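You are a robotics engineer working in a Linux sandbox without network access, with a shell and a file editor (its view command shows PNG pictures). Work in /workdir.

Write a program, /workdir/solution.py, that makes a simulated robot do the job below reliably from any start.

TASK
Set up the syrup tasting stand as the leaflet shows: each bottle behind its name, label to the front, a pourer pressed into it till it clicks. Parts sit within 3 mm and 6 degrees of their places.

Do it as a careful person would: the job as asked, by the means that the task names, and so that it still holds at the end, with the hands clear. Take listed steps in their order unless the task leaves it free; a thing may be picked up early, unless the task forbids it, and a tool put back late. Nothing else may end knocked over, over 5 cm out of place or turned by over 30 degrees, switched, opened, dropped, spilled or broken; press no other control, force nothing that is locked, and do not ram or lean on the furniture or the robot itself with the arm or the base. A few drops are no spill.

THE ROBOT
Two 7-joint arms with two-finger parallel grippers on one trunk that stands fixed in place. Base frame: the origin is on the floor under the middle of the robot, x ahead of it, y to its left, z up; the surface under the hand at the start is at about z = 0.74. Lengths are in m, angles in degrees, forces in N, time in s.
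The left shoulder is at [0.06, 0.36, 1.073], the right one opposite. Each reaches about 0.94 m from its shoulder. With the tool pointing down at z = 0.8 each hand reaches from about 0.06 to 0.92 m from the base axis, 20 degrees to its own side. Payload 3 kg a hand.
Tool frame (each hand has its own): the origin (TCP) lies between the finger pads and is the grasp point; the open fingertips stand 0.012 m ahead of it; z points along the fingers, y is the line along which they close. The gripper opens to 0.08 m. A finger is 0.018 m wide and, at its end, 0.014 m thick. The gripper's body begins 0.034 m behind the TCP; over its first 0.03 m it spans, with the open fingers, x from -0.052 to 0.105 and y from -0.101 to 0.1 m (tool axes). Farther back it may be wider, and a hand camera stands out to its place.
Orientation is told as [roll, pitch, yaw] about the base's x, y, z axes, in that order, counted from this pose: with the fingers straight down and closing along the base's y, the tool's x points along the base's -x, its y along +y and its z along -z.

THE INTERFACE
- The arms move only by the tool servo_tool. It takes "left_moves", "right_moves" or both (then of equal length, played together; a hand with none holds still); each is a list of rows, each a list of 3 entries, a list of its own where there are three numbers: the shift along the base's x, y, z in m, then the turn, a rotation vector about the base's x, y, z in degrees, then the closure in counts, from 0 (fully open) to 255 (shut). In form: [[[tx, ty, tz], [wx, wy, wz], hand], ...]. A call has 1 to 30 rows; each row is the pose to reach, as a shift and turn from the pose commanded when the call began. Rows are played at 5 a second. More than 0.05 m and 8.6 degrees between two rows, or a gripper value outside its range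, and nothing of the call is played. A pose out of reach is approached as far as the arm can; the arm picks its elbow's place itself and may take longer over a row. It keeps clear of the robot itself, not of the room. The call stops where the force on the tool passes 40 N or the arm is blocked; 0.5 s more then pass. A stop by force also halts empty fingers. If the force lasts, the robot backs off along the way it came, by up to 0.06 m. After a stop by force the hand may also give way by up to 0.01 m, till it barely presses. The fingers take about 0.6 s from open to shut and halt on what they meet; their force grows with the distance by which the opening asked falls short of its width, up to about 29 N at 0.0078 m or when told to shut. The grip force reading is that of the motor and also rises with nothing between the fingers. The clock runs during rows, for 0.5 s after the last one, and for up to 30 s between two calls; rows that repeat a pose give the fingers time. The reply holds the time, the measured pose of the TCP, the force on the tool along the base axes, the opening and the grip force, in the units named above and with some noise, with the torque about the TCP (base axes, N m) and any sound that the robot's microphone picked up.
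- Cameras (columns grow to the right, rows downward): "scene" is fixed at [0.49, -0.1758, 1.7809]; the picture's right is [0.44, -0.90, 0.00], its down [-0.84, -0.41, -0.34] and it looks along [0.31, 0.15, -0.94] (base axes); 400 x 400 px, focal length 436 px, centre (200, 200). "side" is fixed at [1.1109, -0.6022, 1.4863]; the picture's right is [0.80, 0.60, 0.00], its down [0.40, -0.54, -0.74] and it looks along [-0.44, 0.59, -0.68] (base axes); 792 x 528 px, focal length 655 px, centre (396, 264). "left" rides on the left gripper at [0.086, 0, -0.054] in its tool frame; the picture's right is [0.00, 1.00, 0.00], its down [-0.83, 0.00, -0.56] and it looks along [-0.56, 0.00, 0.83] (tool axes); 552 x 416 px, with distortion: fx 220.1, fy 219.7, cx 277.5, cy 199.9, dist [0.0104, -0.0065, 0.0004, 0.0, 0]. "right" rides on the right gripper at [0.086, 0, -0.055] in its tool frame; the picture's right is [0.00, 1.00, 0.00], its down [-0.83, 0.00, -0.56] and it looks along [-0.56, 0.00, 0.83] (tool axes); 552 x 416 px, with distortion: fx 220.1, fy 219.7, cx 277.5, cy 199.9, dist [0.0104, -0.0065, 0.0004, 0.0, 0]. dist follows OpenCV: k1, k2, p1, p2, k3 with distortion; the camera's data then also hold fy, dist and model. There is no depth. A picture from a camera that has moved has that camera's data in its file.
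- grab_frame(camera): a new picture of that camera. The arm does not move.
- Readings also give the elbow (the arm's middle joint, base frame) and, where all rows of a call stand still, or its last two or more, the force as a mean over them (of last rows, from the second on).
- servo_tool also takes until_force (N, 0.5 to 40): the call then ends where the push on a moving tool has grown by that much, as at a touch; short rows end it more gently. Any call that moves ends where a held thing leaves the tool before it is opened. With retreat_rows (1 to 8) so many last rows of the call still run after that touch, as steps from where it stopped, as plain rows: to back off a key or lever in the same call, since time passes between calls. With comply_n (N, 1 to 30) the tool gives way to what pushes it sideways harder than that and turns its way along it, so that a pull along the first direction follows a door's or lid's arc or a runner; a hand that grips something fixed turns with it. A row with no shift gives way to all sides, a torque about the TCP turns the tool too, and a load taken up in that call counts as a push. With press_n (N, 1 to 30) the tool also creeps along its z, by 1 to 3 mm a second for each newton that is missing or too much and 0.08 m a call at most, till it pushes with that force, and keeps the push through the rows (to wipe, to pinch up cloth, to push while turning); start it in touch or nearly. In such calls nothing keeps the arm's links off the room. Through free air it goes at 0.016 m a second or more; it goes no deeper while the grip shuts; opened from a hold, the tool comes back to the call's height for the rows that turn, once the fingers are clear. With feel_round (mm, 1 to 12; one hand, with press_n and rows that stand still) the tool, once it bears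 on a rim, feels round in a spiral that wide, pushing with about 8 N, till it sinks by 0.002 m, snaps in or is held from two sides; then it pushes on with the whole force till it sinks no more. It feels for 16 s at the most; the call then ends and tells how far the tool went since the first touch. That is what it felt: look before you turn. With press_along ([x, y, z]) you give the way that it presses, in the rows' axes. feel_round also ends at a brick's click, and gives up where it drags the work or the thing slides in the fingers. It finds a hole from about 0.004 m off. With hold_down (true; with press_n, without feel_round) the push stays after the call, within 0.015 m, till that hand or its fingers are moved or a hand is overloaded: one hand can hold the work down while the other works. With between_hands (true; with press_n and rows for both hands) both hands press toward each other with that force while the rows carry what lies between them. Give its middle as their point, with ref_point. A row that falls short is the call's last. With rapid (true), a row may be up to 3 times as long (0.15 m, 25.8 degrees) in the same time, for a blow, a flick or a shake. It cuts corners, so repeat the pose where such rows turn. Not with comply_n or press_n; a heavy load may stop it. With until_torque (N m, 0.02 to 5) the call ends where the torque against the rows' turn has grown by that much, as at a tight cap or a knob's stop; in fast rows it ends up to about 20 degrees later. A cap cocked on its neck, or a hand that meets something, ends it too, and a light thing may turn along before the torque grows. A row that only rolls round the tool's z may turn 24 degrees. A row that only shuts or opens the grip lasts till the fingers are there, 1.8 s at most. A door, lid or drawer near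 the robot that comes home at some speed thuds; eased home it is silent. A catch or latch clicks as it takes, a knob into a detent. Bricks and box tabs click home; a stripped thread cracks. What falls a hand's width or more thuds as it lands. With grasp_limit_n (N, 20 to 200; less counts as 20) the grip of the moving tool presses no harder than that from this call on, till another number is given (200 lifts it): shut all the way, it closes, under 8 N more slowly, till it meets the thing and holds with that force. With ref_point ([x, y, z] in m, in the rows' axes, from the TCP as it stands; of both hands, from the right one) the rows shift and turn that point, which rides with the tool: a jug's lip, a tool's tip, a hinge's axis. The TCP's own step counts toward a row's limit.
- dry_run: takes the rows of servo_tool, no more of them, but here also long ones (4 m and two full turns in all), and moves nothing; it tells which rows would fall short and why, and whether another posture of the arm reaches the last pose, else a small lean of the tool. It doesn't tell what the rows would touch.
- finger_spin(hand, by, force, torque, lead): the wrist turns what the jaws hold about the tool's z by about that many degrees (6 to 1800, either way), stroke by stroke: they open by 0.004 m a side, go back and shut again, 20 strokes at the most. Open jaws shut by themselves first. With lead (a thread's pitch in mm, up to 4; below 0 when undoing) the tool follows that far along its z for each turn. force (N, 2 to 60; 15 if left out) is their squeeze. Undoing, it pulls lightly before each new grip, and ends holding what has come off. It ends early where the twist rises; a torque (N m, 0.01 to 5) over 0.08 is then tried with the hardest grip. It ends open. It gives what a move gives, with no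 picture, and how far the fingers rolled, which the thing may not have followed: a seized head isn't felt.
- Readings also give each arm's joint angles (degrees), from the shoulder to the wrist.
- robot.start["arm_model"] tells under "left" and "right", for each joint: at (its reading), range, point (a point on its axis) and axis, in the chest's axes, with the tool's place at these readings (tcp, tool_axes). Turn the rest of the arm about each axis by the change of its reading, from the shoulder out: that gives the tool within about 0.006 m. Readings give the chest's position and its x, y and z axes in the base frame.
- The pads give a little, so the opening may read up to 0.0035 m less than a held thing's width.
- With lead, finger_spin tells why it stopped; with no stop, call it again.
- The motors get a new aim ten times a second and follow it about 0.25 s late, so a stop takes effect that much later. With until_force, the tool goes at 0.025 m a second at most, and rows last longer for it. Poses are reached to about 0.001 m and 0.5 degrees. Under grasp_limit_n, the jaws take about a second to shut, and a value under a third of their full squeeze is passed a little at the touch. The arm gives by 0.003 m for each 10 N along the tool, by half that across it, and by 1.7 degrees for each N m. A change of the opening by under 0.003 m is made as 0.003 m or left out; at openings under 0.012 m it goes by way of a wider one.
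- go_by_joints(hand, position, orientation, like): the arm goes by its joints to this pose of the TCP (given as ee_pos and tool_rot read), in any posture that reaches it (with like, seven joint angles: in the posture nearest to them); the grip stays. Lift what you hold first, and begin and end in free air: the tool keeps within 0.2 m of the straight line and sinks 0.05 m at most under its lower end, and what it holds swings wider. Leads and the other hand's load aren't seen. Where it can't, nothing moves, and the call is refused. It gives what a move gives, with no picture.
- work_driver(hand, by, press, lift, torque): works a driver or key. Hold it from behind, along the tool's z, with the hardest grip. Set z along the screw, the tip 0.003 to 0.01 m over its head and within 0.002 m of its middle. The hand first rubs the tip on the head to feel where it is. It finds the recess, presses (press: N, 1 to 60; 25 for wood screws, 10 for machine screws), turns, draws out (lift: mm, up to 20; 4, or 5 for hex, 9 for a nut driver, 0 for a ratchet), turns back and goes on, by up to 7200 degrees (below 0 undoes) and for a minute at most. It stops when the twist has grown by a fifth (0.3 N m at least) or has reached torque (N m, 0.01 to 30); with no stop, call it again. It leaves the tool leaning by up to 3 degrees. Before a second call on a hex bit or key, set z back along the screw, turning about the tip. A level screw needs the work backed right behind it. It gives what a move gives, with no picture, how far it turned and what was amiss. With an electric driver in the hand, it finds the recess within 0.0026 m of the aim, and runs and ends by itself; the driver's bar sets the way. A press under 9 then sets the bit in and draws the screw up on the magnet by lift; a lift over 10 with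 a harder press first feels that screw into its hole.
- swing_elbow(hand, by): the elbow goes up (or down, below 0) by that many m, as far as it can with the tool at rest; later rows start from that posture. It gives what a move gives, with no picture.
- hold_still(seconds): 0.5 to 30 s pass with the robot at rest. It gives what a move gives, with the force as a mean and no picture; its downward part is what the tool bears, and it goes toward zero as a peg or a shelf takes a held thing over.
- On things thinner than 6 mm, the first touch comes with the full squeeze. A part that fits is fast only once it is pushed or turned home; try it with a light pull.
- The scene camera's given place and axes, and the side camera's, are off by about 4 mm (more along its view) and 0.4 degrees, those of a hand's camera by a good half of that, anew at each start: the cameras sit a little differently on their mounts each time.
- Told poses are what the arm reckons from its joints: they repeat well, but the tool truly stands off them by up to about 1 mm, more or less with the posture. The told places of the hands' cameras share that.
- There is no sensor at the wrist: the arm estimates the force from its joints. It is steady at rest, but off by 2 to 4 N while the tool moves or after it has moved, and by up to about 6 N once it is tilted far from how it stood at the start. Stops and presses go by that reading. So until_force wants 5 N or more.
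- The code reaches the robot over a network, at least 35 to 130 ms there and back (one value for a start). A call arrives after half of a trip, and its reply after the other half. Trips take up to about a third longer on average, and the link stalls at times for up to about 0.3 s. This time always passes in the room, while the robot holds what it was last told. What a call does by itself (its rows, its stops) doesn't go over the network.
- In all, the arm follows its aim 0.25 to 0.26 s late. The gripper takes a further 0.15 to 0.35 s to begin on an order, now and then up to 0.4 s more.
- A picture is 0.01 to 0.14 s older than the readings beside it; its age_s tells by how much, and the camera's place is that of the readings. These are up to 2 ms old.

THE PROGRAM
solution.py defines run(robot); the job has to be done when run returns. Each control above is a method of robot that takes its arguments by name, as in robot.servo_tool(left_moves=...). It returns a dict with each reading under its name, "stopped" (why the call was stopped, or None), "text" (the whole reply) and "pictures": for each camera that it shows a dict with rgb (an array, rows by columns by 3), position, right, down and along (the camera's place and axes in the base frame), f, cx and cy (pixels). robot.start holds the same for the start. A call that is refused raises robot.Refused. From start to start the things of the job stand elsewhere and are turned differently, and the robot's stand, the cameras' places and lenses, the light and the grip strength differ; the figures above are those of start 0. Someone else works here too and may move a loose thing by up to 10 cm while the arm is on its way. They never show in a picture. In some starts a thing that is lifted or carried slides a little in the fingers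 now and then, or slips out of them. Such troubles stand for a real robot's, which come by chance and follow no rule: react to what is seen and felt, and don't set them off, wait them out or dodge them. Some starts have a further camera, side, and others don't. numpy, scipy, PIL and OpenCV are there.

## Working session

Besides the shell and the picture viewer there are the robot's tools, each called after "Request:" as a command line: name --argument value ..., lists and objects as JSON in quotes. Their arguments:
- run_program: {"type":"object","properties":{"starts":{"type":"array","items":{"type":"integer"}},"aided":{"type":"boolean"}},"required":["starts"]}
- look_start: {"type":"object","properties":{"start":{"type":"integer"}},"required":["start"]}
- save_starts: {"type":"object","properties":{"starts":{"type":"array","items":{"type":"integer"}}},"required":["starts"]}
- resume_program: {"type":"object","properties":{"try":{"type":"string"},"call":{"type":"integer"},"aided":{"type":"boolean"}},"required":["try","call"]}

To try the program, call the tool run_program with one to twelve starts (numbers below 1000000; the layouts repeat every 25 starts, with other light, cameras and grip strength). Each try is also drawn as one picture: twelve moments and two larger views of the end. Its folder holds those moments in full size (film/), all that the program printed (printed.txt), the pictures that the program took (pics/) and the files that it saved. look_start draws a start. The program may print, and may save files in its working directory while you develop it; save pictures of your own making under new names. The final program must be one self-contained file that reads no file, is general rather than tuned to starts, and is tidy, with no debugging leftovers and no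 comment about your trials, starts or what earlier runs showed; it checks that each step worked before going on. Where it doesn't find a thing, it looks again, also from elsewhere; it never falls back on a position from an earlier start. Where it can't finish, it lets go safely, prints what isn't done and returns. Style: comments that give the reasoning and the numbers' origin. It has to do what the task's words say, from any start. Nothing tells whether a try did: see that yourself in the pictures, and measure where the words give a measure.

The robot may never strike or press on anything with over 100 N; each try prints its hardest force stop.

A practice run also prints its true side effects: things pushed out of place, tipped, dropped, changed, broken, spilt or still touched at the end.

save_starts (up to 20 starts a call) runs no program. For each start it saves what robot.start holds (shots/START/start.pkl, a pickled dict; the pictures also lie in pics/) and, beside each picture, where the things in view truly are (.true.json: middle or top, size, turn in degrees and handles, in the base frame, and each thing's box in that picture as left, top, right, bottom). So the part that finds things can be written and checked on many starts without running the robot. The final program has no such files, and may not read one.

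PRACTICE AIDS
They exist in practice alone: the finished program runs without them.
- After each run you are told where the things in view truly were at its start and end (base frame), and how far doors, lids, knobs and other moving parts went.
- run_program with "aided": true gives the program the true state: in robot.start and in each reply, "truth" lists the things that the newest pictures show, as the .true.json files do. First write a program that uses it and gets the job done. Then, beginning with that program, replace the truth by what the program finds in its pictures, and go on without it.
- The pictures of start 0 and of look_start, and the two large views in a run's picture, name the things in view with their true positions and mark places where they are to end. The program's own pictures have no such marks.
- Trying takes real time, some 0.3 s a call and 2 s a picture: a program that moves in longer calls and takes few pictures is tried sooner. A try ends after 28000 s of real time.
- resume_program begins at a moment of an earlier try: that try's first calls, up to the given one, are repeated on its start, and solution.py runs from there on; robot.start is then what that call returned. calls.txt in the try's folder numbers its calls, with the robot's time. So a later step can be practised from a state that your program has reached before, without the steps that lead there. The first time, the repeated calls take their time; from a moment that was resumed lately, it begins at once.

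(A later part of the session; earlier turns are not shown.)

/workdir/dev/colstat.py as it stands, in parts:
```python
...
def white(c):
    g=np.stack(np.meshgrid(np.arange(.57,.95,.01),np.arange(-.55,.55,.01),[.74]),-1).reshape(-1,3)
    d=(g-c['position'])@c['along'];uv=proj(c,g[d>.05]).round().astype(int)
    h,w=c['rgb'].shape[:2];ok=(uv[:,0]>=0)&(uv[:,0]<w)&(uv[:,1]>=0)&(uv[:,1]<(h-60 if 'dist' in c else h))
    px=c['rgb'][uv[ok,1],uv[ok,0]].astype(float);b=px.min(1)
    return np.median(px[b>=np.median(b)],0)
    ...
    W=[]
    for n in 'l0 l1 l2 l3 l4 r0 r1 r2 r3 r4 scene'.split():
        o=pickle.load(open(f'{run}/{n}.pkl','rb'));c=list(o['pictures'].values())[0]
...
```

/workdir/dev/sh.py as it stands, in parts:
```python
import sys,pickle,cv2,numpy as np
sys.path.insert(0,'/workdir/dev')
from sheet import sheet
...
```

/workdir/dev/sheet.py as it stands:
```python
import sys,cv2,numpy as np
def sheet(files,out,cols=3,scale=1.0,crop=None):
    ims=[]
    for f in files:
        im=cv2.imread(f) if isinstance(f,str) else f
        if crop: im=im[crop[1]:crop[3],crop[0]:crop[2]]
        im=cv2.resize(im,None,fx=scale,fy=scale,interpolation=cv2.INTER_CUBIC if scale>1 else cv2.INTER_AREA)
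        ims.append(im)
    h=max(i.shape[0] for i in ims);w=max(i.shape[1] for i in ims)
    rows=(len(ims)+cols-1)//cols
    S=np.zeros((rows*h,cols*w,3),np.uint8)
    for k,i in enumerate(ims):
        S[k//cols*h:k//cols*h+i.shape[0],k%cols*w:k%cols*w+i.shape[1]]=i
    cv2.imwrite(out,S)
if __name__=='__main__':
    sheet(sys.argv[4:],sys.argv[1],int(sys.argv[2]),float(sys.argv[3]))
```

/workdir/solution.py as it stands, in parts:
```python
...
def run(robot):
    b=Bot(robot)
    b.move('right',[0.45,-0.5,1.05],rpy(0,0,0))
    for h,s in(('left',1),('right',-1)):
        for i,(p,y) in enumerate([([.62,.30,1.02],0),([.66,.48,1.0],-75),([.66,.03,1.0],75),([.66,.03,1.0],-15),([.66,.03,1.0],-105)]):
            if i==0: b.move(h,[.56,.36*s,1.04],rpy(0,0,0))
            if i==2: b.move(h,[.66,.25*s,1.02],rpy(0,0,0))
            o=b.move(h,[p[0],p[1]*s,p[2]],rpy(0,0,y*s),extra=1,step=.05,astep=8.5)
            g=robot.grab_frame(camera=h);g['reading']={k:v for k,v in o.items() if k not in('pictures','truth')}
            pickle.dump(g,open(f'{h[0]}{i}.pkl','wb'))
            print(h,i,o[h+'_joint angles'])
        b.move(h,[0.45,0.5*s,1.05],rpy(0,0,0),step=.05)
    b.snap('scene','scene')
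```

View /workdir/v/a.png

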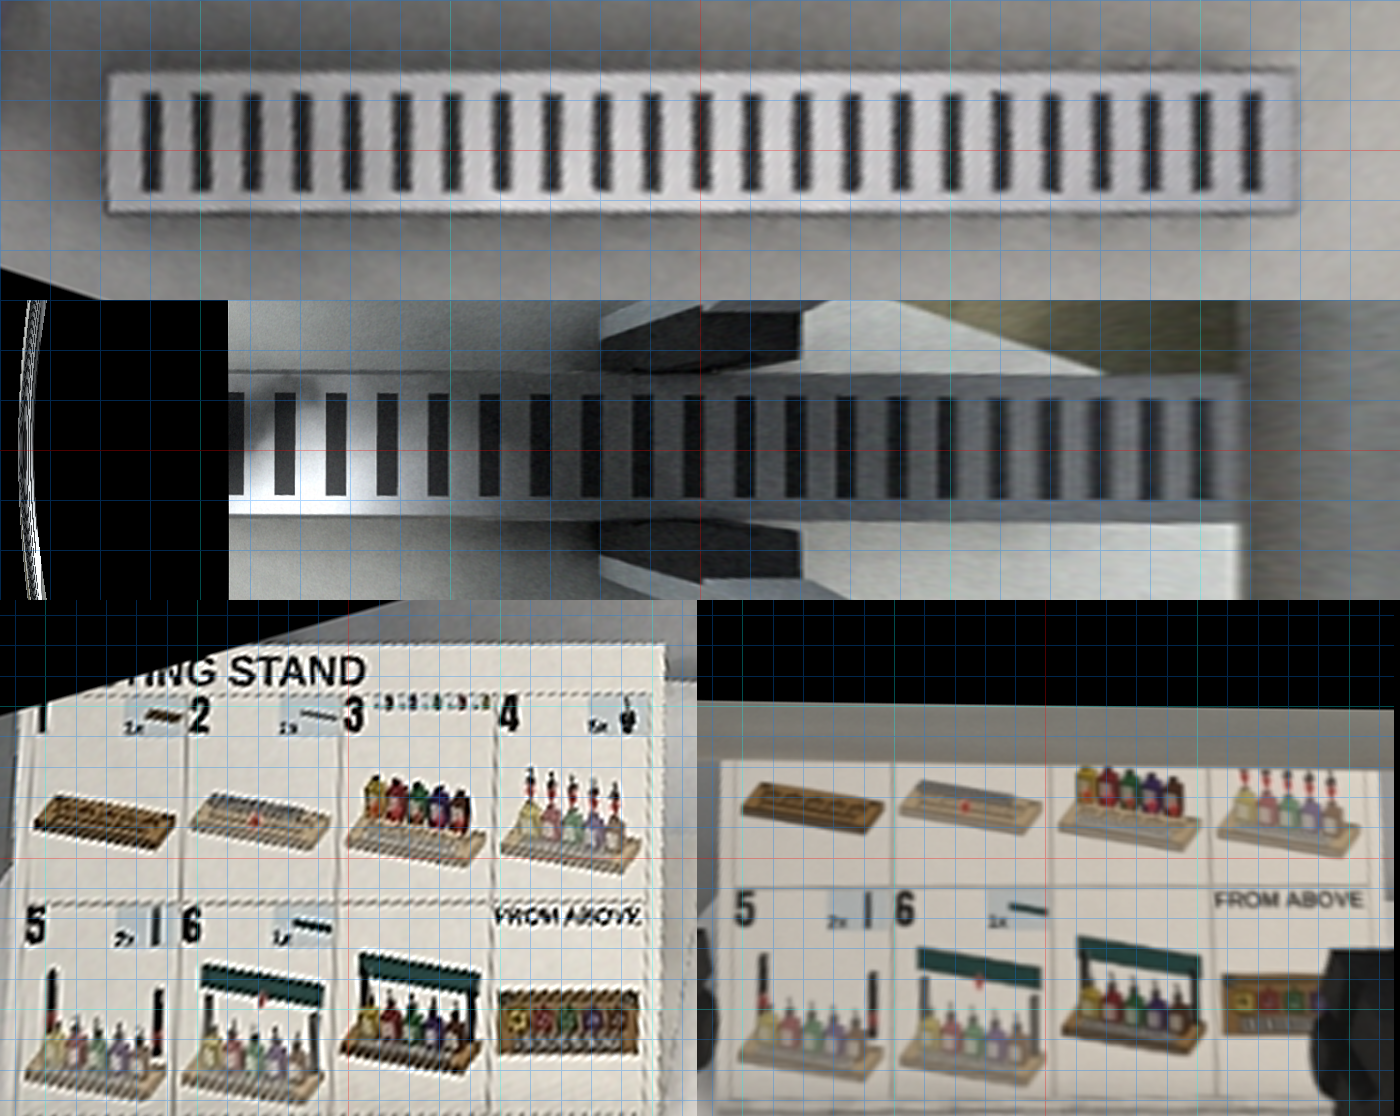

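```bash
cd /workdir; cat > src/10_geometry.py <<'E'
import itertools

import cv2
import numpy as np
from scipy.ndimage import gaussian_filter1d

# ---------------------------------------------------------------- geometry
# Lengths are in mm and angles in degrees throughout; a pose is a 4 x 4 matrix.

X, Y, Z = np.eye(3)
TABLE = 740.0


def frame(at=(0, 0, 0), turn=(0, 0, 0)):
    """The pose at a point, turned by a rotation vector."""
    pose = np.eye(4)
    pose[:3, :3] = cv2.Rodrigues(np.radians(np.array(turn, float)))[0]
    pose[:3, 3] = at
    return pose


def standing(x, y, z, yaw=0.0):
    return frame((x, y, z), (0, 0, yaw))


def inverse(pose):
    result = np.eye(4)
    result[:3, :3] = pose[:3, :3].T
    result[:3, 3] = -pose[:3, :3].T @ pose[:3, 3]
    return result


def apply(pose, points):
    return np.asarray(points, float) @ pose[:3, :3].T + pose[:3, 3]


def shifted(pose, by):
    return frame(by) @ pose


def rotation_vector(pose):
    return np.degrees(cv2.Rodrigues(np.ascontiguousarray(pose[:3, :3]))[0].ravel())


def yaw_of(pose):
    return np.degrees(np.arctan2(pose[1, 0] - pose[0, 1], pose[0, 0] + pose[1, 1]))


def lean_of(pose):
    return np.degrees(np.arccos(np.clip(pose[2, 2], -1, 1)))


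def wrap(angle):
    return (angle + 180) % 360 - 180


def norm(vectors):
    return np.linalg.norm(vectors, axis=-1)


def unit(vectors):
    return vectors / np.maximum(norm(vectors), 1e-9)[..., None]


def ramp(values, zero, one):
    """0 at `zero`, 1 at `one` and beyond, linear between."""
    return np.clip((values - zero) / (one - zero), 0, 1)


class Boxes:
    """A set of boxes: their poses (... x 4 x 4) and half sizes (... x 3)."""

    def __init__(self, poses=(), halves=()):
        self.poses = np.reshape(poses, (-1, 4, 4))
        self.halves = np.reshape(halves, (-1, 3))

    def __add__(self, other):
        return Boxes(np.concatenate([self.poses, other.poses]), np.concatenate([self.halves, other.halves]))

    def at(self, pose):
        return Boxes(pose @ self.poses, self.halves)

    def grown(self, margin):
        return Boxes(self.poses, self.halves + margin)

    def cut(self, eye, points):
        """Which lines of sight from the eye to the points pass through which box (points x boxes)."""
        axes, middles = self.poses[:, :3, :3], self.poses[:, :3, 3]
        start = np.einsum('bi,bij->bj', eye - middles, axes)
        way = np.einsum('pi,bij->pbj', points - eye, axes) + 1e-9
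        near, far = (-self.halves - start) / way, (self.halves - start) / way
        enter, leave = np.minimum(near, far).max(2), np.maximum(near, far).min(2)
        return (enter < leave) & (enter < 1) & (leave > 0)

    def gap(self, other, horizon=30.0):
        """The least distance to another set, up to the horizon; never overrated (separating axes)."""
        apart = other.poses[None, :, :3, 3] - self.poses[:, None, :3, 3]
        span = [np.einsum('bij,bj->bi', np.abs(s.poses[:, :3, :3]), s.halves) for s in (self, other)]
        i, j = np.nonzero((np.abs(apart) < span[0][:, None] + span[1][None] + horizon).all(2))
        if not len(i):
            return horizon
        a, b = self.poses[i, :3, :3].transpose(0, 2, 1), other.poses[j, :3, :3].transpose(0, 2, 1)
        crossed = np.cross(a[:, :, None], b[:, None]).reshape(-1, 9, 3) + 1e-6 * a[:, :1]
        axes = np.concatenate([a, b, unit(crossed)], 1)
        extent = sum((np.abs(axes @ own.transpose(0, 2, 1)) * halves[:, None]).sum(2)
                     for own, halves in ((a, self.halves[i]), (b, other.halves[j])))
        return min(horizon, (np.abs((axes * apart[i, j][:, None]).sum(2)) - extent).max(1).min())


def block(x, y, z, pose=np.eye(4)):
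    """One box, given by its limits along each axis."""
    limits = np.array([x, y, z], float)
    return Boxes(pose @ frame(limits.mean(1)), np.ptp(limits, axis=1) / 2)


def together(box_sets):
    return sum(box_sets, Boxes())


class Shape:
    """A rigid shape: boxes for collisions and hiding, edges to fit, and colour probes to search with."""

    def __init__(self, colour, spacing=2.5):
        self.colour, self.spacing = colour, spacing
        self.boxes = Boxes()
        self.probes = []
        # One row for each sample: point, tangent, the normals of the two faces, rounding, box, is a mark.
        self.edges = np.zeros((0, 15))

    def _samples(self, points, tangents, first, second, rounding=0.0, mark=False):
        rows = np.zeros((len(points), 15))
        for column, vectors in zip((0, 3, 6, 9), (points, tangents, first, second)):
            rows[:, column:column + 3] = vectors
        rows[:, 12:] = rounding, len(self.boxes.halves) - 1, mark
        self.edges = np.vstack([self.edges, rows])

    def _line(self, start, end, *faces, **kind):
        count = max(1, int(norm(end - start) / self.spacing))
        shares = (np.arange(count)[:, None] + 1) / (count + 1)
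        self._samples(start + shares * (end - start), unit(end - start), *faces, **kind)

    def _circle(self, z, radius):
        angles = np.linspace(0, 2 * np.pi, int(2 * np.pi * radius / self.spacing), endpoint=False)
        out = np.outer(np.cos(angles), X) + np.outer(np.sin(angles), Y)
        return z * Z + radius * out, np.cross(Z, out), out

    def box(self, x, y, z, rounding=0.0):
        added = block(x, y, z)
        self.boxes += added
        middle, half = added.poses[0, :3, 3], added.halves[0] - rounding
        for axis, a, b in itertools.product(range(3), (-1, 1), (-1, 1)):
            along, first, second = np.roll(np.eye(3), -axis, 0) * [[1], [a], [b]]
            at = middle + (first + second) * half
            self._line(at - along * half, at + along * half, first, second, rounding=rounding)
        return self

    def cylinder(self, radius, z):
        self.boxes += block((-radius, radius), (-radius, radius), z)
        self._line(z[0] * Z, z[1] * Z, 0, 0, rounding=radius)
        for height, face in zip(z, (-Z, Z)):
            points, tangents, out = self._circle(height, radius)
            self._samples(points, tangents, face, out)
        return self

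    def solid(self, boxes):
        """Volume whose edges are not worth fitting."""
        self.boxes += boxes
        return self

    def recess(self, x, y, z, length, width):
        """A darker rectangle in the top of the last box."""
        for along, out in ((X * length, Y * width), (Y * width, X * length)):
            for side in (-1, 1):
                at = np.array([x, y, z]) + side * out / 2
                self._line(at - along / 2, at + along / 2, Z, -side * unit(out), mark=True)
        return self

    def bore(self, z, radius):
        """A darker circle in the top of the last cylinder."""
        points, tangents, out = self._circle(z, radius)
        self._samples(points, tangents, Z, -out, mark=True)
        return self

    def probe(self, xs, ys, zs, weight=1.0, colour=None):
        """Points that should show the colour, or should not if the weight is negative."""
        points = np.array(list(itertools.product(xs, ys, zs)), float)
        self.probes.append((colour or self.colour, points, weight))
        return self

    def contour(self, eye):
        """The edge samples that show from the eye: points, tangents, inward directions, boxes, marks."""
        points, tangents, first, second = (self.edges[:, k:k + 3] for k in (0, 3, 6, 9))
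        rounding, boxes, marks = self.edges[:, 12:13], self.edges[:, 13].astype(int), self.edges[:, 14] > 0
        rays = unit(points - eye)
        across = unit(np.cross(tangents, rays))
        # A mark seen at a grazing angle is too narrow to tell its two sides apart.
        pick = marks & ((first * rays).sum(1) < -0.3)
        found = [(points[pick], tangents[pick], second[pick], boxes[pick], marks[pick])]
        for out in (across, -across):
            pick = ~marks & ((out * first).sum(1) >= 0) & ((out * second).sum(1) >= 0)
            found.append(((points + rounding * out)[pick], tangents[pick], -out[pick], boxes[pick], marks[pick]))
        return [np.concatenate(column) for column in zip(*found)]


class Part:
    """A thing and where it is believed to be: on the table, or in a holder (another part or a hand)."""

    def __init__(self, name, shape, local=None, holder=None):
        self.name, self.shape, self.local, self.holder = name, shape, local, holder

    @property
    def known(self):
        return self.local is not None and (self.holder is None or self.holder.known)

    @property
    def pose(self):
        return self.holder.pose @ self.local if self.holder else self.local

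    @property
    def boxes(self):
        return self.shape.boxes.at(self.pose)

    def put(self, pose, holder=None):
        self.holder, self.local = holder, inverse(holder.pose) @ pose if holder else pose

    def within(self, other):
        return self is other or (self.holder is not None and self.holder.within(other))

E
cat > src/20_shapes.py <<'E'

# ---------------------------------------------------------------- the parts of the kit
# Each has its origin in the middle of its foot, with z up and its front toward -y. The sizes were
# measured in pictures, and checked with the fingers' opening and by touch.

FLAVOURS = ('lemon', 'rose', 'mint', 'grape', 'caramel')
POCKETS = (-112, -56, 0, 56, 112)
SOCKETS = (-140, 140)


def base_shape():
    shape = Shape('wood', 4).box((-160, 160), (-68, 68), (0, 26))
    for x in POCKETS:
        shape.recess(x, 6, 26, 42, 42)
    for x in SOCKETS:
        shape.recess(x, 50, 26, 20, 20)
    shape.recess(0, -44, 26, 242, 32)
    shape.probe(range(-150, 151, 25), (-62, 60), [24]).probe((-152, 152), (-40, -10, 20), [24])
    shape.probe(range(-150, 151, 50), (-82, 82), [24], -1).probe((-174, 174), (-45, 0, 45), [24], -1)
    return shape


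def grid_shape():
    shape = Shape(None).box((-120, 120), (-15, 15), (0, 16))
    for x in range(-110, 111, 10):
        shape.recess(x, 0, 16, 4, 20)
    shape.probe(range(-110, 111, 10), (-5, 5), [16], 1, 'striped')
    shape.probe(range(-110, 111, 20), (-28, 28), [16], -0.5, 'striped')
    return shape.probe((-135, 135), (-5, 5), [16], -0.3, 'striped')


def bottle_shape(flavour):
    shape = Shape(flavour).box((-20, 20), (-20, 20), (0, 76), rounding=2.5)
    shape.cylinder(10.7, (80, 98)).bore(98, 7)
    shape.probe((-14, 0, 14), (-14, 0, 14), [72]).probe([0], [0], (10, 40, 90))
    return shape.probe((-30, 30), (-14, 14), [72], -0.5).probe((-14, 14), (-30, 30), [72], -0.5)


def pourer_shape():
    shape = Shape('dark', 1.5).cylinder(6.5, (0, 14)).cylinder(11, (15, 28.5))
    shape.solid(block((-3, 3), (-13, 8), (28.5, 61)))
    return shape.probe((-5, 5), (-5, 5), [22], 0.4)


def post_shape():
    shape = Shape('dark').box((-9, 9), (-9, 9), (0, 175))
    return shape.probe((-4, 4), (-4, 4), (40, 90, 140)).probe((-22, 22), [0], (40, 90, 140), -0.5)


def sign_shape():
    shape = Shape('teal', 4).box((-158, 158), (-2, 2), (0, 60))
    shape.probe(range(-150, 151, 20), [0], (20, 52), 2)
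    return shape.probe((-170, 170), [0], (20, 52), -0.5)


def wooden_block(length, width, height):
    x, y = length / 2, width / 2
    shape = Shape('wood').box((-x, x), (-y, y), (0, height))
    shape.probe(np.linspace(6 - x, x - 6, 7), (6 - y, y - 6), [height - 2])
    shape.probe(np.linspace(6 - x, x - 6, 4), (-y - 12, y + 12), [height - 2], -0.7)
    return shape.probe((-x - 12, x + 12), (6 - y, y - 6), [height - 2], -0.7)


def hand_boxes(opening):
    """The gripper in its tool frame: fingers, body, camera and wrist."""
    boxes = Boxes()
    for side in (-1, 1):
        finger = frame((0, side * opening / 2, 0), (0, 0, 90 - side * 90))
        boxes += block((-9, 9), (0, 14), (-10, 12), finger) + block((-10, 10), (4, 21), (-22, -10), finger)
        boxes += block((-11, 11), (8, 28), (-34, -22), finger)
    return boxes + together(block(*limits) for limits in (
        ((-21, 21), (-101, 101), (-112, -34)), ((-52, -20), (-16, 16), (-80, -40)),
        ((20, 112), (-14, 14), (-83, -47)), ((-45, 45), (-45, 45), (-260, -110)),
        ((-20, 20), (-95, 95), (-150, -110))))

E
cat > src/30_vision.py <<'E'

# ---------------------------------------------------------------- pictures

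# Hue limits and least saturation of each colour, once the picture is balanced on the white table.
HUES = {'rose': (-17, 7, 0.28), 'caramel': (9, 26.5, 0.26), 'wood': (26.5, 40, 0.32), 'lemon': (41, 58, 0.38),
        'mint': (116, 150, 0.24), 'teal': (155, 196, 0.15), 'grape': (244, 274, 0.24)}


def has_colour(rgb, colour):
    """How surely balanced pixels (rows x columns x 3) are of that colour, from 0 to 1."""
    hue, saturation, value = cv2.split(cv2.cvtColor(np.maximum(rgb, 0), cv2.COLOR_RGB2HSV))
    if colour == 'dark':
        return ramp(value, 0.42, 0.30) * ramp(saturation, 0.5, 0.3)
    low, high, least = HUES[colour]
    off = np.abs(wrap(hue - (low + high) / 2)) - (high - low) / 2
    return ramp(off, 1.5, -1.5) * ramp(saturation, least - 0.06, least + 0.06) * ramp(value, 0.05, 0.12)


class Camera:
    """A camera's mount: the correction to its told pose, and how far that may be off at first."""

    def __init__(self, shift, turn):
        self.correction = np.eye(4)
        self.doubt = np.repeat([shift, turn], 3)


class View:
    """One picture, with the camera's pose and what of the robot was in the way."""

    def __init__(self, picture, camera, blind=Boxes()):
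        self.camera, self.blind = camera, blind
        self.told = frame(1000 * np.asarray(picture['position']))
        left, _, right = np.linalg.svd(np.array([picture[axis] for axis in ('right', 'down', 'along')]).T)
        self.told[:3, :3] = left @ right
        self.focal = np.array([picture['f'], picture.get('fy', picture['f'])])
        self.centre = np.array([picture['cx'], picture['cy']]) - PIXEL_OFFSET
        self.lens = picture.get('dist', np.zeros(5))
        self.rgb = picture['rgb'].astype(np.float32)
        self.masks = {}
        self.rgb /= self._white()

    @property
    def pose(self):
        return self.told @ self.camera.correction

    @property
    def eye(self):
        return self.pose[:3, 3]

    def _white(self):
        """The table's colour: the brighter half of what shows where the table is."""
        points = np.array(list(itertools.product(range(570, 950, 10), range(-550, 550, 10), [TABLE])), float)
        points = points[self.sees(points)]
        colours = self.sample(self.rgb, self.pixels(points)) if len(points) > 20 else self.rgb.reshape(-1, 3)
        brightness = colours.min(1)
        return np.median(colours[brightness >= np.percentile(brightness, 60)], 0)

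    def pixels(self, points):
        local = apply(inverse(self.pose), points)
        x, y = np.moveaxis(np.clip(local[..., :2] / np.maximum(local[..., 2:], 1e-3), -3, 3), -1, 0)
        k1, k2, p1, p2, k3 = self.lens
        r2 = np.minimum(x * x + y * y, 4)
        radial = 1 + r2 * (k1 + r2 * (k2 + r2 * k3))
        return self.centre + self.focal * np.stack([x * radial + 2 * p1 * x * y + p2 * (r2 + 2 * x * x),
                                                    y * radial + 2 * p2 * x * y + p1 * (r2 + 2 * y * y)], -1)

    def inside(self, pixels, border=3):
        return ((pixels > border) & (pixels < np.array(self.rgb.shape[1::-1]) - 1 - border)).all(-1)

    def sees(self, points, obstacles=Boxes()):
        return self.inside(self.pixels(points)) & ~(self.blind + obstacles).cut(self.eye, points).any(1)

    @staticmethod
    def sample(image, pixels):
        """The image's values at a list or a table of pixel positions."""
        table = pixels.astype(np.float32).reshape(len(pixels), -1, 2)
        return cv2.remap(image, table, None, cv2.INTER_LINEAR, borderMode=cv2.BORDER_REPLICATE).reshape(
            pixels.shape[:-1] + image.shape[2:])

    def mask(self, colour):
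        """Where the picture has a colour, or the grid's grey stripes."""
        if colour not in self.masks:
            smooth = cv2.GaussianBlur(self.rgb, (0, 0), 0.8)
            if colour == 'striped':
                value = smooth.max(2)
                dips = cv2.morphologyEx(value, cv2.MORPH_BLACKHAT, np.ones((9, 9), np.uint8))
                dips *= ramp(np.ptp(smooth, axis=2), 0.16, 0.08)
                self.masks[colour] = ramp(cv2.GaussianBlur(dips, (0, 0), 2.5), 0.03, 0.1)
            else:
                self.masks[colour] = has_colour(smooth, colour)
        return self.masks[colour]

    def edges(self, part, others, reach):
        """Look for the part's edges within `reach` pixels of where they are expected.

        Returns the expected points, the pixels that each moves across its edge for 1 mm along x, y
        and z, how many pixels further in the edge was found, and how clear it is (0 to 1)."""
        pose, eye = part.pose, self.eye
        points, tangents, inward, boxes, marks = part.shape.contour(apply(inverse(pose), eye))
        points, tangents, inward = apply(pose, points), tangents @ pose[:3, :3].T, inward @ pose[:3, :3].T
        hidden = part.boxes.grown(-0.2).cut(eye, points) & (boxes[:, None] != np.arange(len(part.boxes.halves)))
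        keep = self.sees(points, others) & ~hidden.any(1)
        if not keep.any():
            return np.zeros((0, 3)), np.zeros((0, 3)), np.zeros(0), np.zeros(0)
        points, tangents, inward, marks = points[keep], tangents[keep], inward[keep], marks[keep]
        at = self.pixels(points)
        motion = np.stack([self.pixels(points + axis) - at for axis in (X, Y, Z)], 2)
        along = unit(np.einsum('pij,pj->pi', motion, tangents))
        across = along[:, ::-1] * (1, -1)
        across *= np.sign(np.einsum('pi,pij,pj->p', across, motion, inward))[:, None]
        # Profiles across the edge in half pixels, each the mean of three neighbouring lines.
        steps = np.arange(-2 * reach - 6, 2 * reach + 7) / 2
        lines = at[:, None] + steps[:, None] * across[:, None]
        profiles = sum(self.sample(self.rgb, lines + k * along[:, None]) for k in (-1, 0, 1)) / 3
        slopes = 2 * gaussian_filter1d(profiles, 1.5, axis=1, order=1)
        strength = np.where(marks[:, None], np.maximum(-slopes.mean(2), 0), norm(slopes) / np.sqrt(3))
        clear = ramp(strength, 0.008, 0.04)
        if part.shape.colour:
            # At the outline the part's colour has to begin; other edges count for little.
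            own = has_colour(gaussian_filter1d(profiles, 1.5, axis=1), part.shape.colour)
            begins = np.maximum(np.roll(own, -5, 1), np.roll(own, -3, 1)) - np.roll(own, 6, 1)
            clear *= np.where(marks[:, None], 1, 0.15 + 0.85 * np.clip(begins, 0, 1))
        peaks = (strength > np.roll(strength, 1, 1)) & (strength >= np.roll(strength, -1, 1))
        clear *= peaks & (np.abs(steps) <= reach)
        rows = np.arange(len(at))
        best = np.clip((clear * strength ** 0.5 * np.exp(-(steps / reach) ** 2)).argmax(1), 1, len(steps) - 2)
        before, peak, after = (strength[rows, best + k] for k in (-1, 0, 1))
        offsets = steps[best] + np.clip(0.25 * (after - before) / (2 * peak - before - after + 1e-9), -0.5, 0.5)
        return points, np.einsum('pi,pij->pj', across, motion), offsets, clear[rows, best]


PIXEL_OFFSET = 0.0

# How far a pose may be off before a fit: along and about the part's own x, y, z.
ON_TABLE = (15, 15, 0.01, 0.001, 0.001, 15)


def fit(views, parts, loose, cameras=(), reaches=(6, 4, 3, 2, 2)):
    """Move the loose parts (part: its doubt) and the cameras till the models' edges meet the pictures'.

    What a loose part holds moves with it and counts for it. Returns, for each part involved, how many
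    edge samples should show and the share of them that do."""
    parts = [part for part in parts if part.known]
    others = {part: [other for other in parts if other is not part]
              for part in parts if any(part.within(root) for root in loose)}
    movers = list(loose) + list(cameras)
    prior = np.concatenate([loose[part] for part in loose] + [camera.doubt for camera in cameras]) ** -2.0
    moved = np.concatenate([np.zeros(6 * len(loose))] + [
        np.r_[camera.correction[:3, 3], rotation_vector(camera.correction)] for camera in cameras])
    for reach in reaches:
        rows, found = [], []
        for part, view in itertools.product(others, views):
            hiding = together(other.boxes.grown(1.0) for other in others[part])
            points, gain, offsets, clear = view.edges(part, hiding, reach)
            row = np.zeros((len(points), len(movers), 6))
            for k, mover in enumerate(movers):
                if mover is view.camera or part.within(mover):
                    pose, sign = (view.pose, -1) if mover is view.camera else (mover.pose, 1)
                    row[:, k, :3] = sign * gain @ pose[:3, :3]
                    row[:, k, 3:] = sign * np.radians(np.cross(points - pose[:3, 3], gain) @ pose[:3, :3])
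            rows.append(row.reshape(len(points), len(prior)))
            found.append((part, offsets, clear))
        rows, offsets, clear = np.vstack(rows), *(np.concatenate([f[k] for f in found]) for k in (1, 2))
        step = np.zeros(len(prior))
        for scale in np.geomspace(reach, max(0.5, reach / 4), 5):
            weights = clear / (1 + ((offsets - rows @ step) / scale) ** 2) ** 2
            step = np.linalg.solve((rows.T * weights) @ rows + np.diag(prior),
                                   (rows.T * weights) @ offsets - prior * moved)
        moved += step
        for mover, change in zip(movers, step.reshape(-1, 6)):
            if mover in loose:
                mover.local = mover.local @ frame(change[:3], change[3:])
            else:
                mover.correction = mover.correction @ frame(change[:3], change[3:])
    met = (np.abs(offsets - rows @ step) < 1.0) & (clear > 0.3)
    owner = np.concatenate([[list(others).index(part)] * len(values) for part, values, _ in found])
    return {part: (int((owner == k).sum()), met[owner == k].sum() / max(1, (owner == k).sum()))
            for k, part in enumerate(others)}

E
cat > dev/build.py <<'E'
import glob,sys
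def source(): return ''.join(open(f).read() for f in sorted(glob.glob('/workdir/src/*.py')))
def build(extra=''):
    open('/workdir/dev/sol.py','w').write(source())
if __name__=='__main__':
    build()
    open('/workdir/solution.py','w').write(source().rstrip()+'\n'+''.join('\n\n'+open(f).read() for f in sys.argv[1:]))
E
cat > dev/pt.py <<'E'
import sys;sys.path.insert(0,'/workdir/dev')
import build;build.build()
import sol
from sol import *
import pickle,time,glob
from sheet import sheet
np.set_printoptions(precision=2,suppress=True,linewidth=200)
MOUNT={'left':(86,0,-54),'right':(86,0,-55)}
def tool_from_pic(p,h):
    Ct=np.array([[0,1,0],[-0.8288,0,-0.5596],[-0.5596,0,0.8288]]).T
    R=np.array([p['right'],p['down'],p['along']]).T@Ct.T
    T=np.eye(4);T[:3,:3]=R;T[:3,3]=1000*p['position']-R@MOUNT[h];return T
def blind(tool,opening):
    b=hand_boxes(opening);k=[0,1,2,3,4,5,6]
    return Boxes(b.poses[k],b.halves[k]).grown(3).at(tool)
def load(f,cams,opening=80):
    o=pickle.load(open(f,'rb'));h,p=list(o['pictures'].items())[0]
    v=View(p,cams[h],blind(tool_from_pic(p,h),opening) if h in MOUNT else Boxes());v.truth=o.get('truth');v.name=h
    if h in MOUNT: v.tool=tool_from_pic(p,h)
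    return v
def newcams(): return {'left':Camera(2.5,.25),'right':Camera(2.5,.25),'scene':Camera(5,.4),'side':Camera(5,.4)}
def shape_of(n):
    if 'bottle' in n: return bottle_shape(n.split()[0])
    return {'tasting stand base':base_shape,'sign post':post_shape,'drip grid':grid_shape,'tasting sign':sign_shape,'syrup pourer':pourer_shape,
     'pourer block':lambda:wooden_block(140,90,20),'sign rest':lambda:wooden_block(120,44,20),'post block':lambda:wooden_block(130,50,24)}[n]()
def true_parts(views):
    T={}
    for v in views:
        for t in v.truth: T[t['name'],tuple(np.round(t['centre'],2))]=t
    P=[]
    for t in T.values():
        c=np.array(t['centre'])*1000;z=t['foot_top_z'][0]*1000
        p=Part(t['name'],shape_of(t['name']),standing(c[0],c[1],z,t['yaw']))
        if 'syrup' in t['name']: p.local=p.local@frame((0,.5,0))
        p.true=p.local.copy();P.append(p)
    return P
def draw(v,parts,scale=2,reach=2,only=None,flip=True):
    im=cv2.resize(np.clip(v.rgb[...,::-1]*200,0,255).astype(np.uint8),None,fx=scale,fy=scale,interpolation=cv2.INTER_CUBIC)
    parts=[p for p in parts if p.known]
    for p in only or parts:
        pts,g,off,cl=v.edges(p,together(o.boxes.grown(1) for o in parts if o is not p),reach)
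        if not len(pts): continue
        for uv,o,c in zip(v.pixels(pts),off,cl):
            col=(0,255,0) if abs(o)<1 and c>.3 else (0,0,255) if c>.3 else (255,128,0)
            cv2.circle(im,tuple(int(round(x*16)) for x in (uv+.5)*scale-.5),14,col,-1,cv2.LINE_AA,4)
    return np.ascontiguousarray(im[::-1,::-1]) if flip else im
def survey(s,cams,names='l0 l1 l2 l3 l4 r0 r1 r2 r3 r4'):
    return [load(f'/workdir/runs/009_start{s}/{n}.pkl',cams) for n in names.split()]
STARTS=(0,1,2,3,4,6,8,9,11,12,13,16)
E
cat > /tmp/t1.py <<'E'
import sys;sys.path.insert(0,'/workdir/dev')
from pt import *
for s in STARTS[:4]:
    cams=newcams();V=survey(s,cams);P=true_parts(V)
    t=time.time()
    base=[p for p in P if 'base' in p.name][0]
    r=fit(V,P,{base:ON_TABLE},[cams['left'],cams['right']])
    print(s,time.time()-t,r[base],[np.r_[cams[h].correction[:3,3],rotation_vector(cams[h].correction)] for h in('left','right')])
    t=time.time()
    r=fit(V,P,{p:ON_TABLE for p in P},[cams['left'],cams['right']])
    print(s,time.time()-t,r[base],[np.r_[cams[h].correction[:3,3],rotation_vector(cams[h].correction)] for h in('left','right')])
    if s==0:
      for p in P: print('  ',p.name,r[p][0],round(r[p][1],2),p.pose[:2,3]-p.true[:2,3],round(wrap(yaw_of(p.pose)-yaw_of(p.true)),1))
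      sheet([draw(V[k],P,1.6) for k in(0,3,5,7)],'/workdir/v/a.png',2)
E
python3 /tmp/t1.py
```

```text
0 0.4225728511810303 (4609, np.float64(0.8672163159036668)) [array([-1.02,  2.09,  0.3 , -0.02,  0.22,  0.02]), array([ 0.98, -3.5 , -0.54,  0.14,  0.02,  0.06])]
0 2.770423650741577 (4740, np.float64(0.8573839662447258)) [array([-1.69,  1.13,  0.69, -0.12,  0.3 ,  0.03]), array([ 0.46, -4.18,  0.27,  0.05,  0.07,  0.14])]
   tasting stand base 4740 0.86 [-0.75 -1.41] -0.4
   lemon taster bottle 1430 0.63 [-0.18 -1.18] 0.4
   rose taster bottle 558 0.59 [-0.28 -0.23] 0.9
   mint taster bottle 845 0.68 [-0.44 -0.81] -0.5
   grape taster bottle 1123 0.57 [-0.59 -0.79] -0.7
   caramel taster bottle 1013 0.64 [ 0.12 -0.92] -0.5
   sign post 620 0.8 [-0.39 -1.36] 0.4
   sign post 608 0.78 [-0.06 -0.87] 1.9
   drip grid 4858 0.85 [-0.77 -0.52] 0.0
   tasting sign 1104 0.95 [-0.33 -1.2 ] -0.4
   syrup pourer 270 0.9 [-0.27 -1.33] -0.0
   syrup pourer 265 0.82 [-0.2  -1.42] -1.5
   syrup pourer 190 0.92 [-1.22 -1.41] -5.2
   syrup pourer 261 0.64 [-1.15 -1.62] -3.5
   syrup pourer 217 0.74 [-1.36 -1.55] -6.7
   sign rest 413 0.97 [ 0.63 -1.1 ] -0.8
   pourer block 852 0.99 [-0.88 -1.74] 0.3
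1 0.3973865509033203 (5583, np.float64(0.7859573705892889)) [array([-0.39,  1.77, -0.25, -0.12, -0.29, -0.09]), array([-4.14,  0.46, -5.29,  0.16,  0.26,  0.05])]
1 2.5943896770477295 (5603, np.float64(0.7877922541495628)) [array([-0.72,  1.4 , -0.22, -0.13, -0.23, -0.09]), array([-3.34,  0.29, -4.97,  0.14,  0.13,  0.07])]
2 0.347153902053833 (3664, np.float64(0.855349344978166)) [array([1.32, 2.19, 1.76, 0.26, 0.18, 0.17]), array([ 3.21,  0.84,  0.35,  0.11,  0.  , -0.04])]
2 2.5500359535217285 (4035, np.float64(0.8349442379182156)) [array([ 1.38, -0.21,  2.19, -0.01,  0.21,  0.21]), array([ 2.8 , -0.04,  1.07,  0.01,  0.09,  0.02])]
3 0.3764510154724121 (5338, np.float64(0.8027351067815661)) [array([ 1.13,  0.01,  1.75,  0.09,  0.3 , -0.21]), array([-0.32,  2.82, -2.44, -0.12,  0.33, -0.04])]
3 2.496922254562378 (5350, np.float64(0.8198130841121495)) [array([ 1.62, -0.68,  1.92,  0.04,  0.25, -0.18]), array([ 0.12,  1.74, -1.94, -0.22,  0.24, -0.02])]
```

View /workdir/v/a.png

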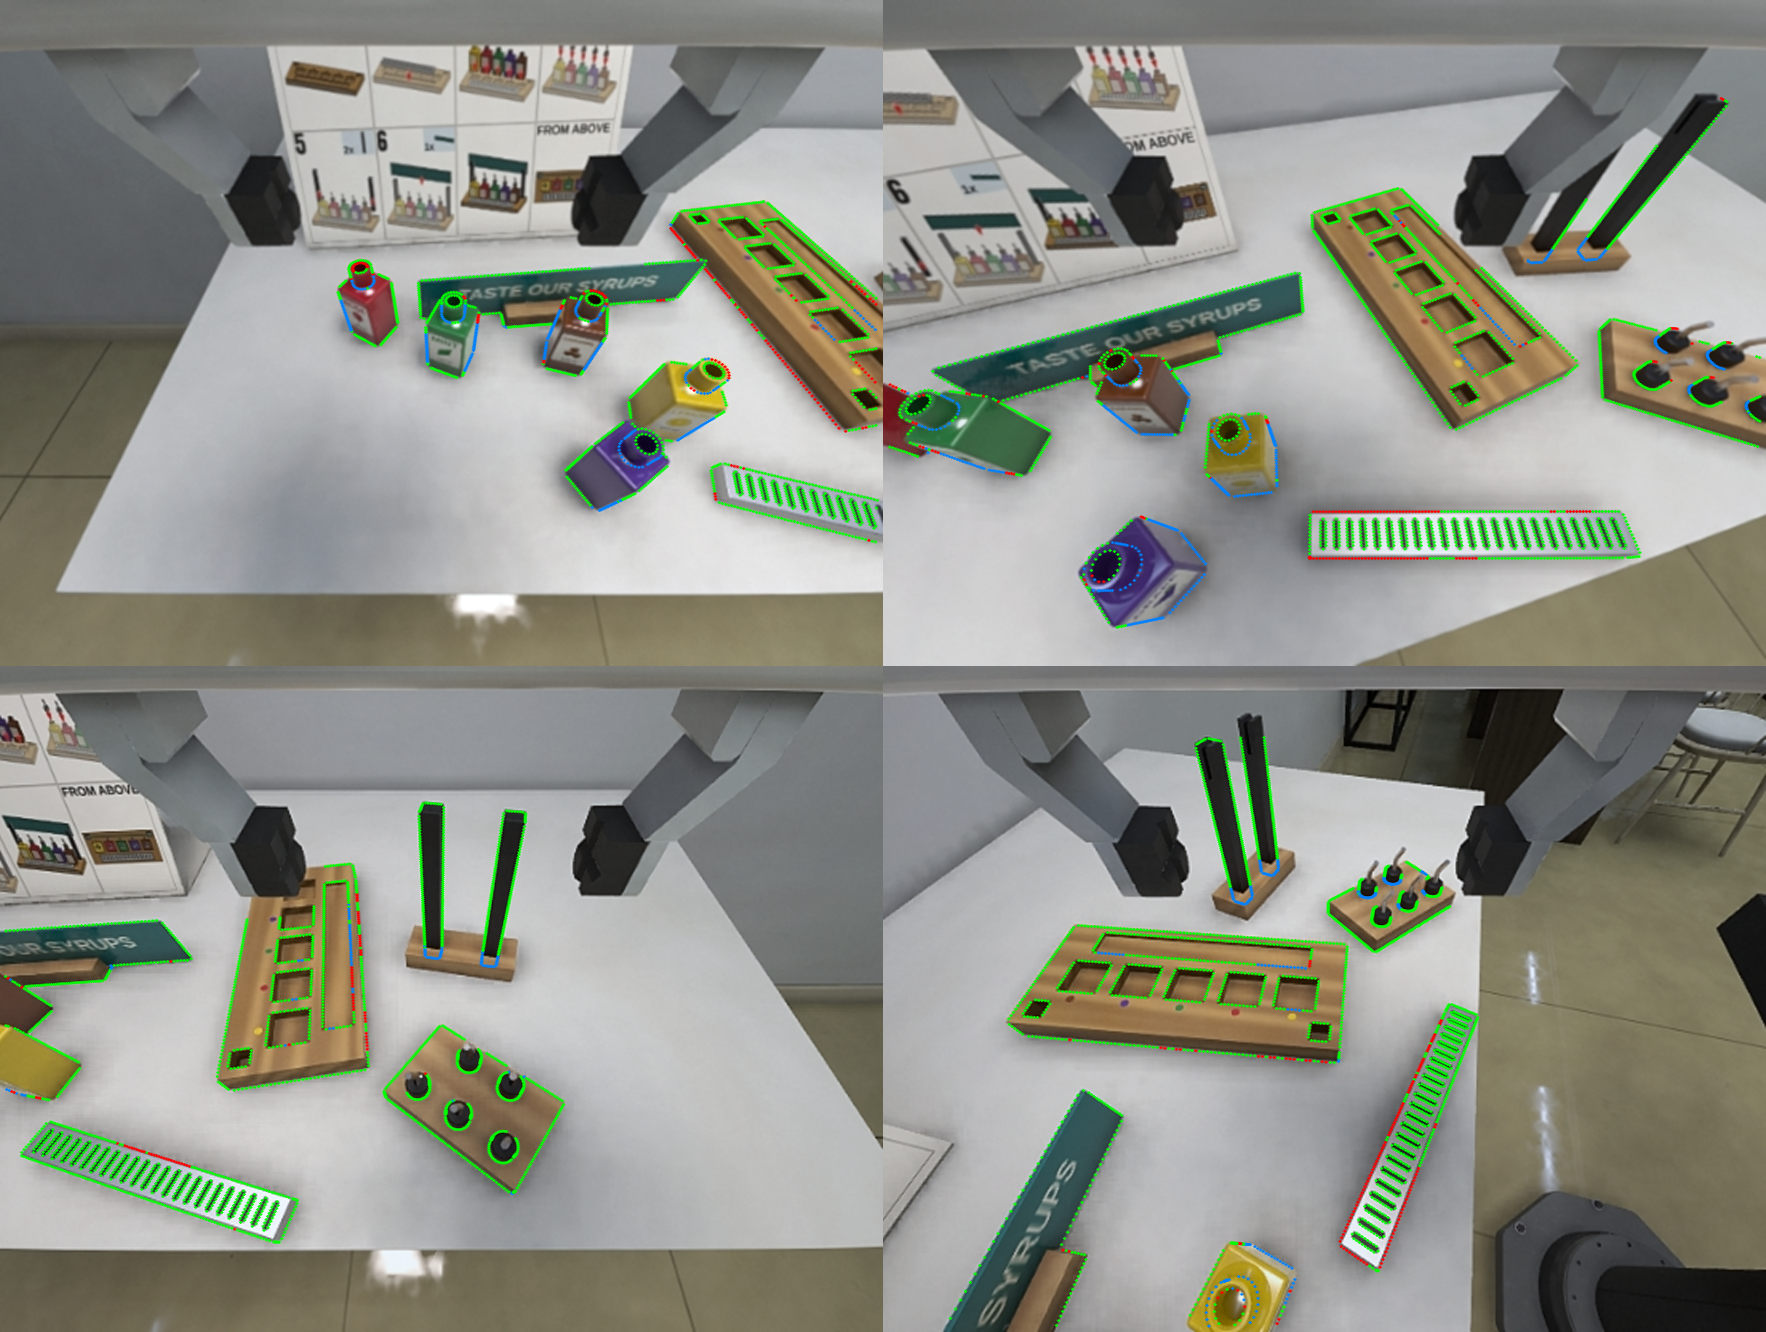

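```bash
cd /workdir; cat > /tmp/t2.py <<'E'
import sys;sys.path.insert(0,'/workdir/dev')
from pt import *
ims=[]
for s,n in((0,'l2'),(3,'r0'),(1,'r4')):
    cams=newcams();V=survey(s,cams);P=true_parts(V)
    fit(V,P,{p:ON_TABLE for p in P},[cams['left'],cams['right']])
    v=survey(s,cams,n)[0]
    res=.08
    y,z=np.meshgrid(np.arange(-70,70,res),np.arange(-22,18,res))
    im=v.sample(v.rgb,v.pixels(apply(v.tool,np.stack([0*y+9,-y,z],-1))))
    im=np.clip(np.sqrt(im[...,::-1])*255,0,255).astype(np.uint8);ov=im.copy()
    for k in range(-70,70,2):
        c=(0,0,255) if k%10==0 else (255,128,0)
        cv2.line(ov,(int((k+70)/res),0),(int((k+70)/res),999),c);cv2.line(ov,(0,int((k+22)/res)),(9999,int((k+22)/res)),c)
    ims.append(cv2.addWeighted(im,.75,ov,.25,0))
cv2.imwrite('/workdir/v/a.png',np.vstack(ims))
E
python3 /tmp/t2.py
```

```text
(no output)
```

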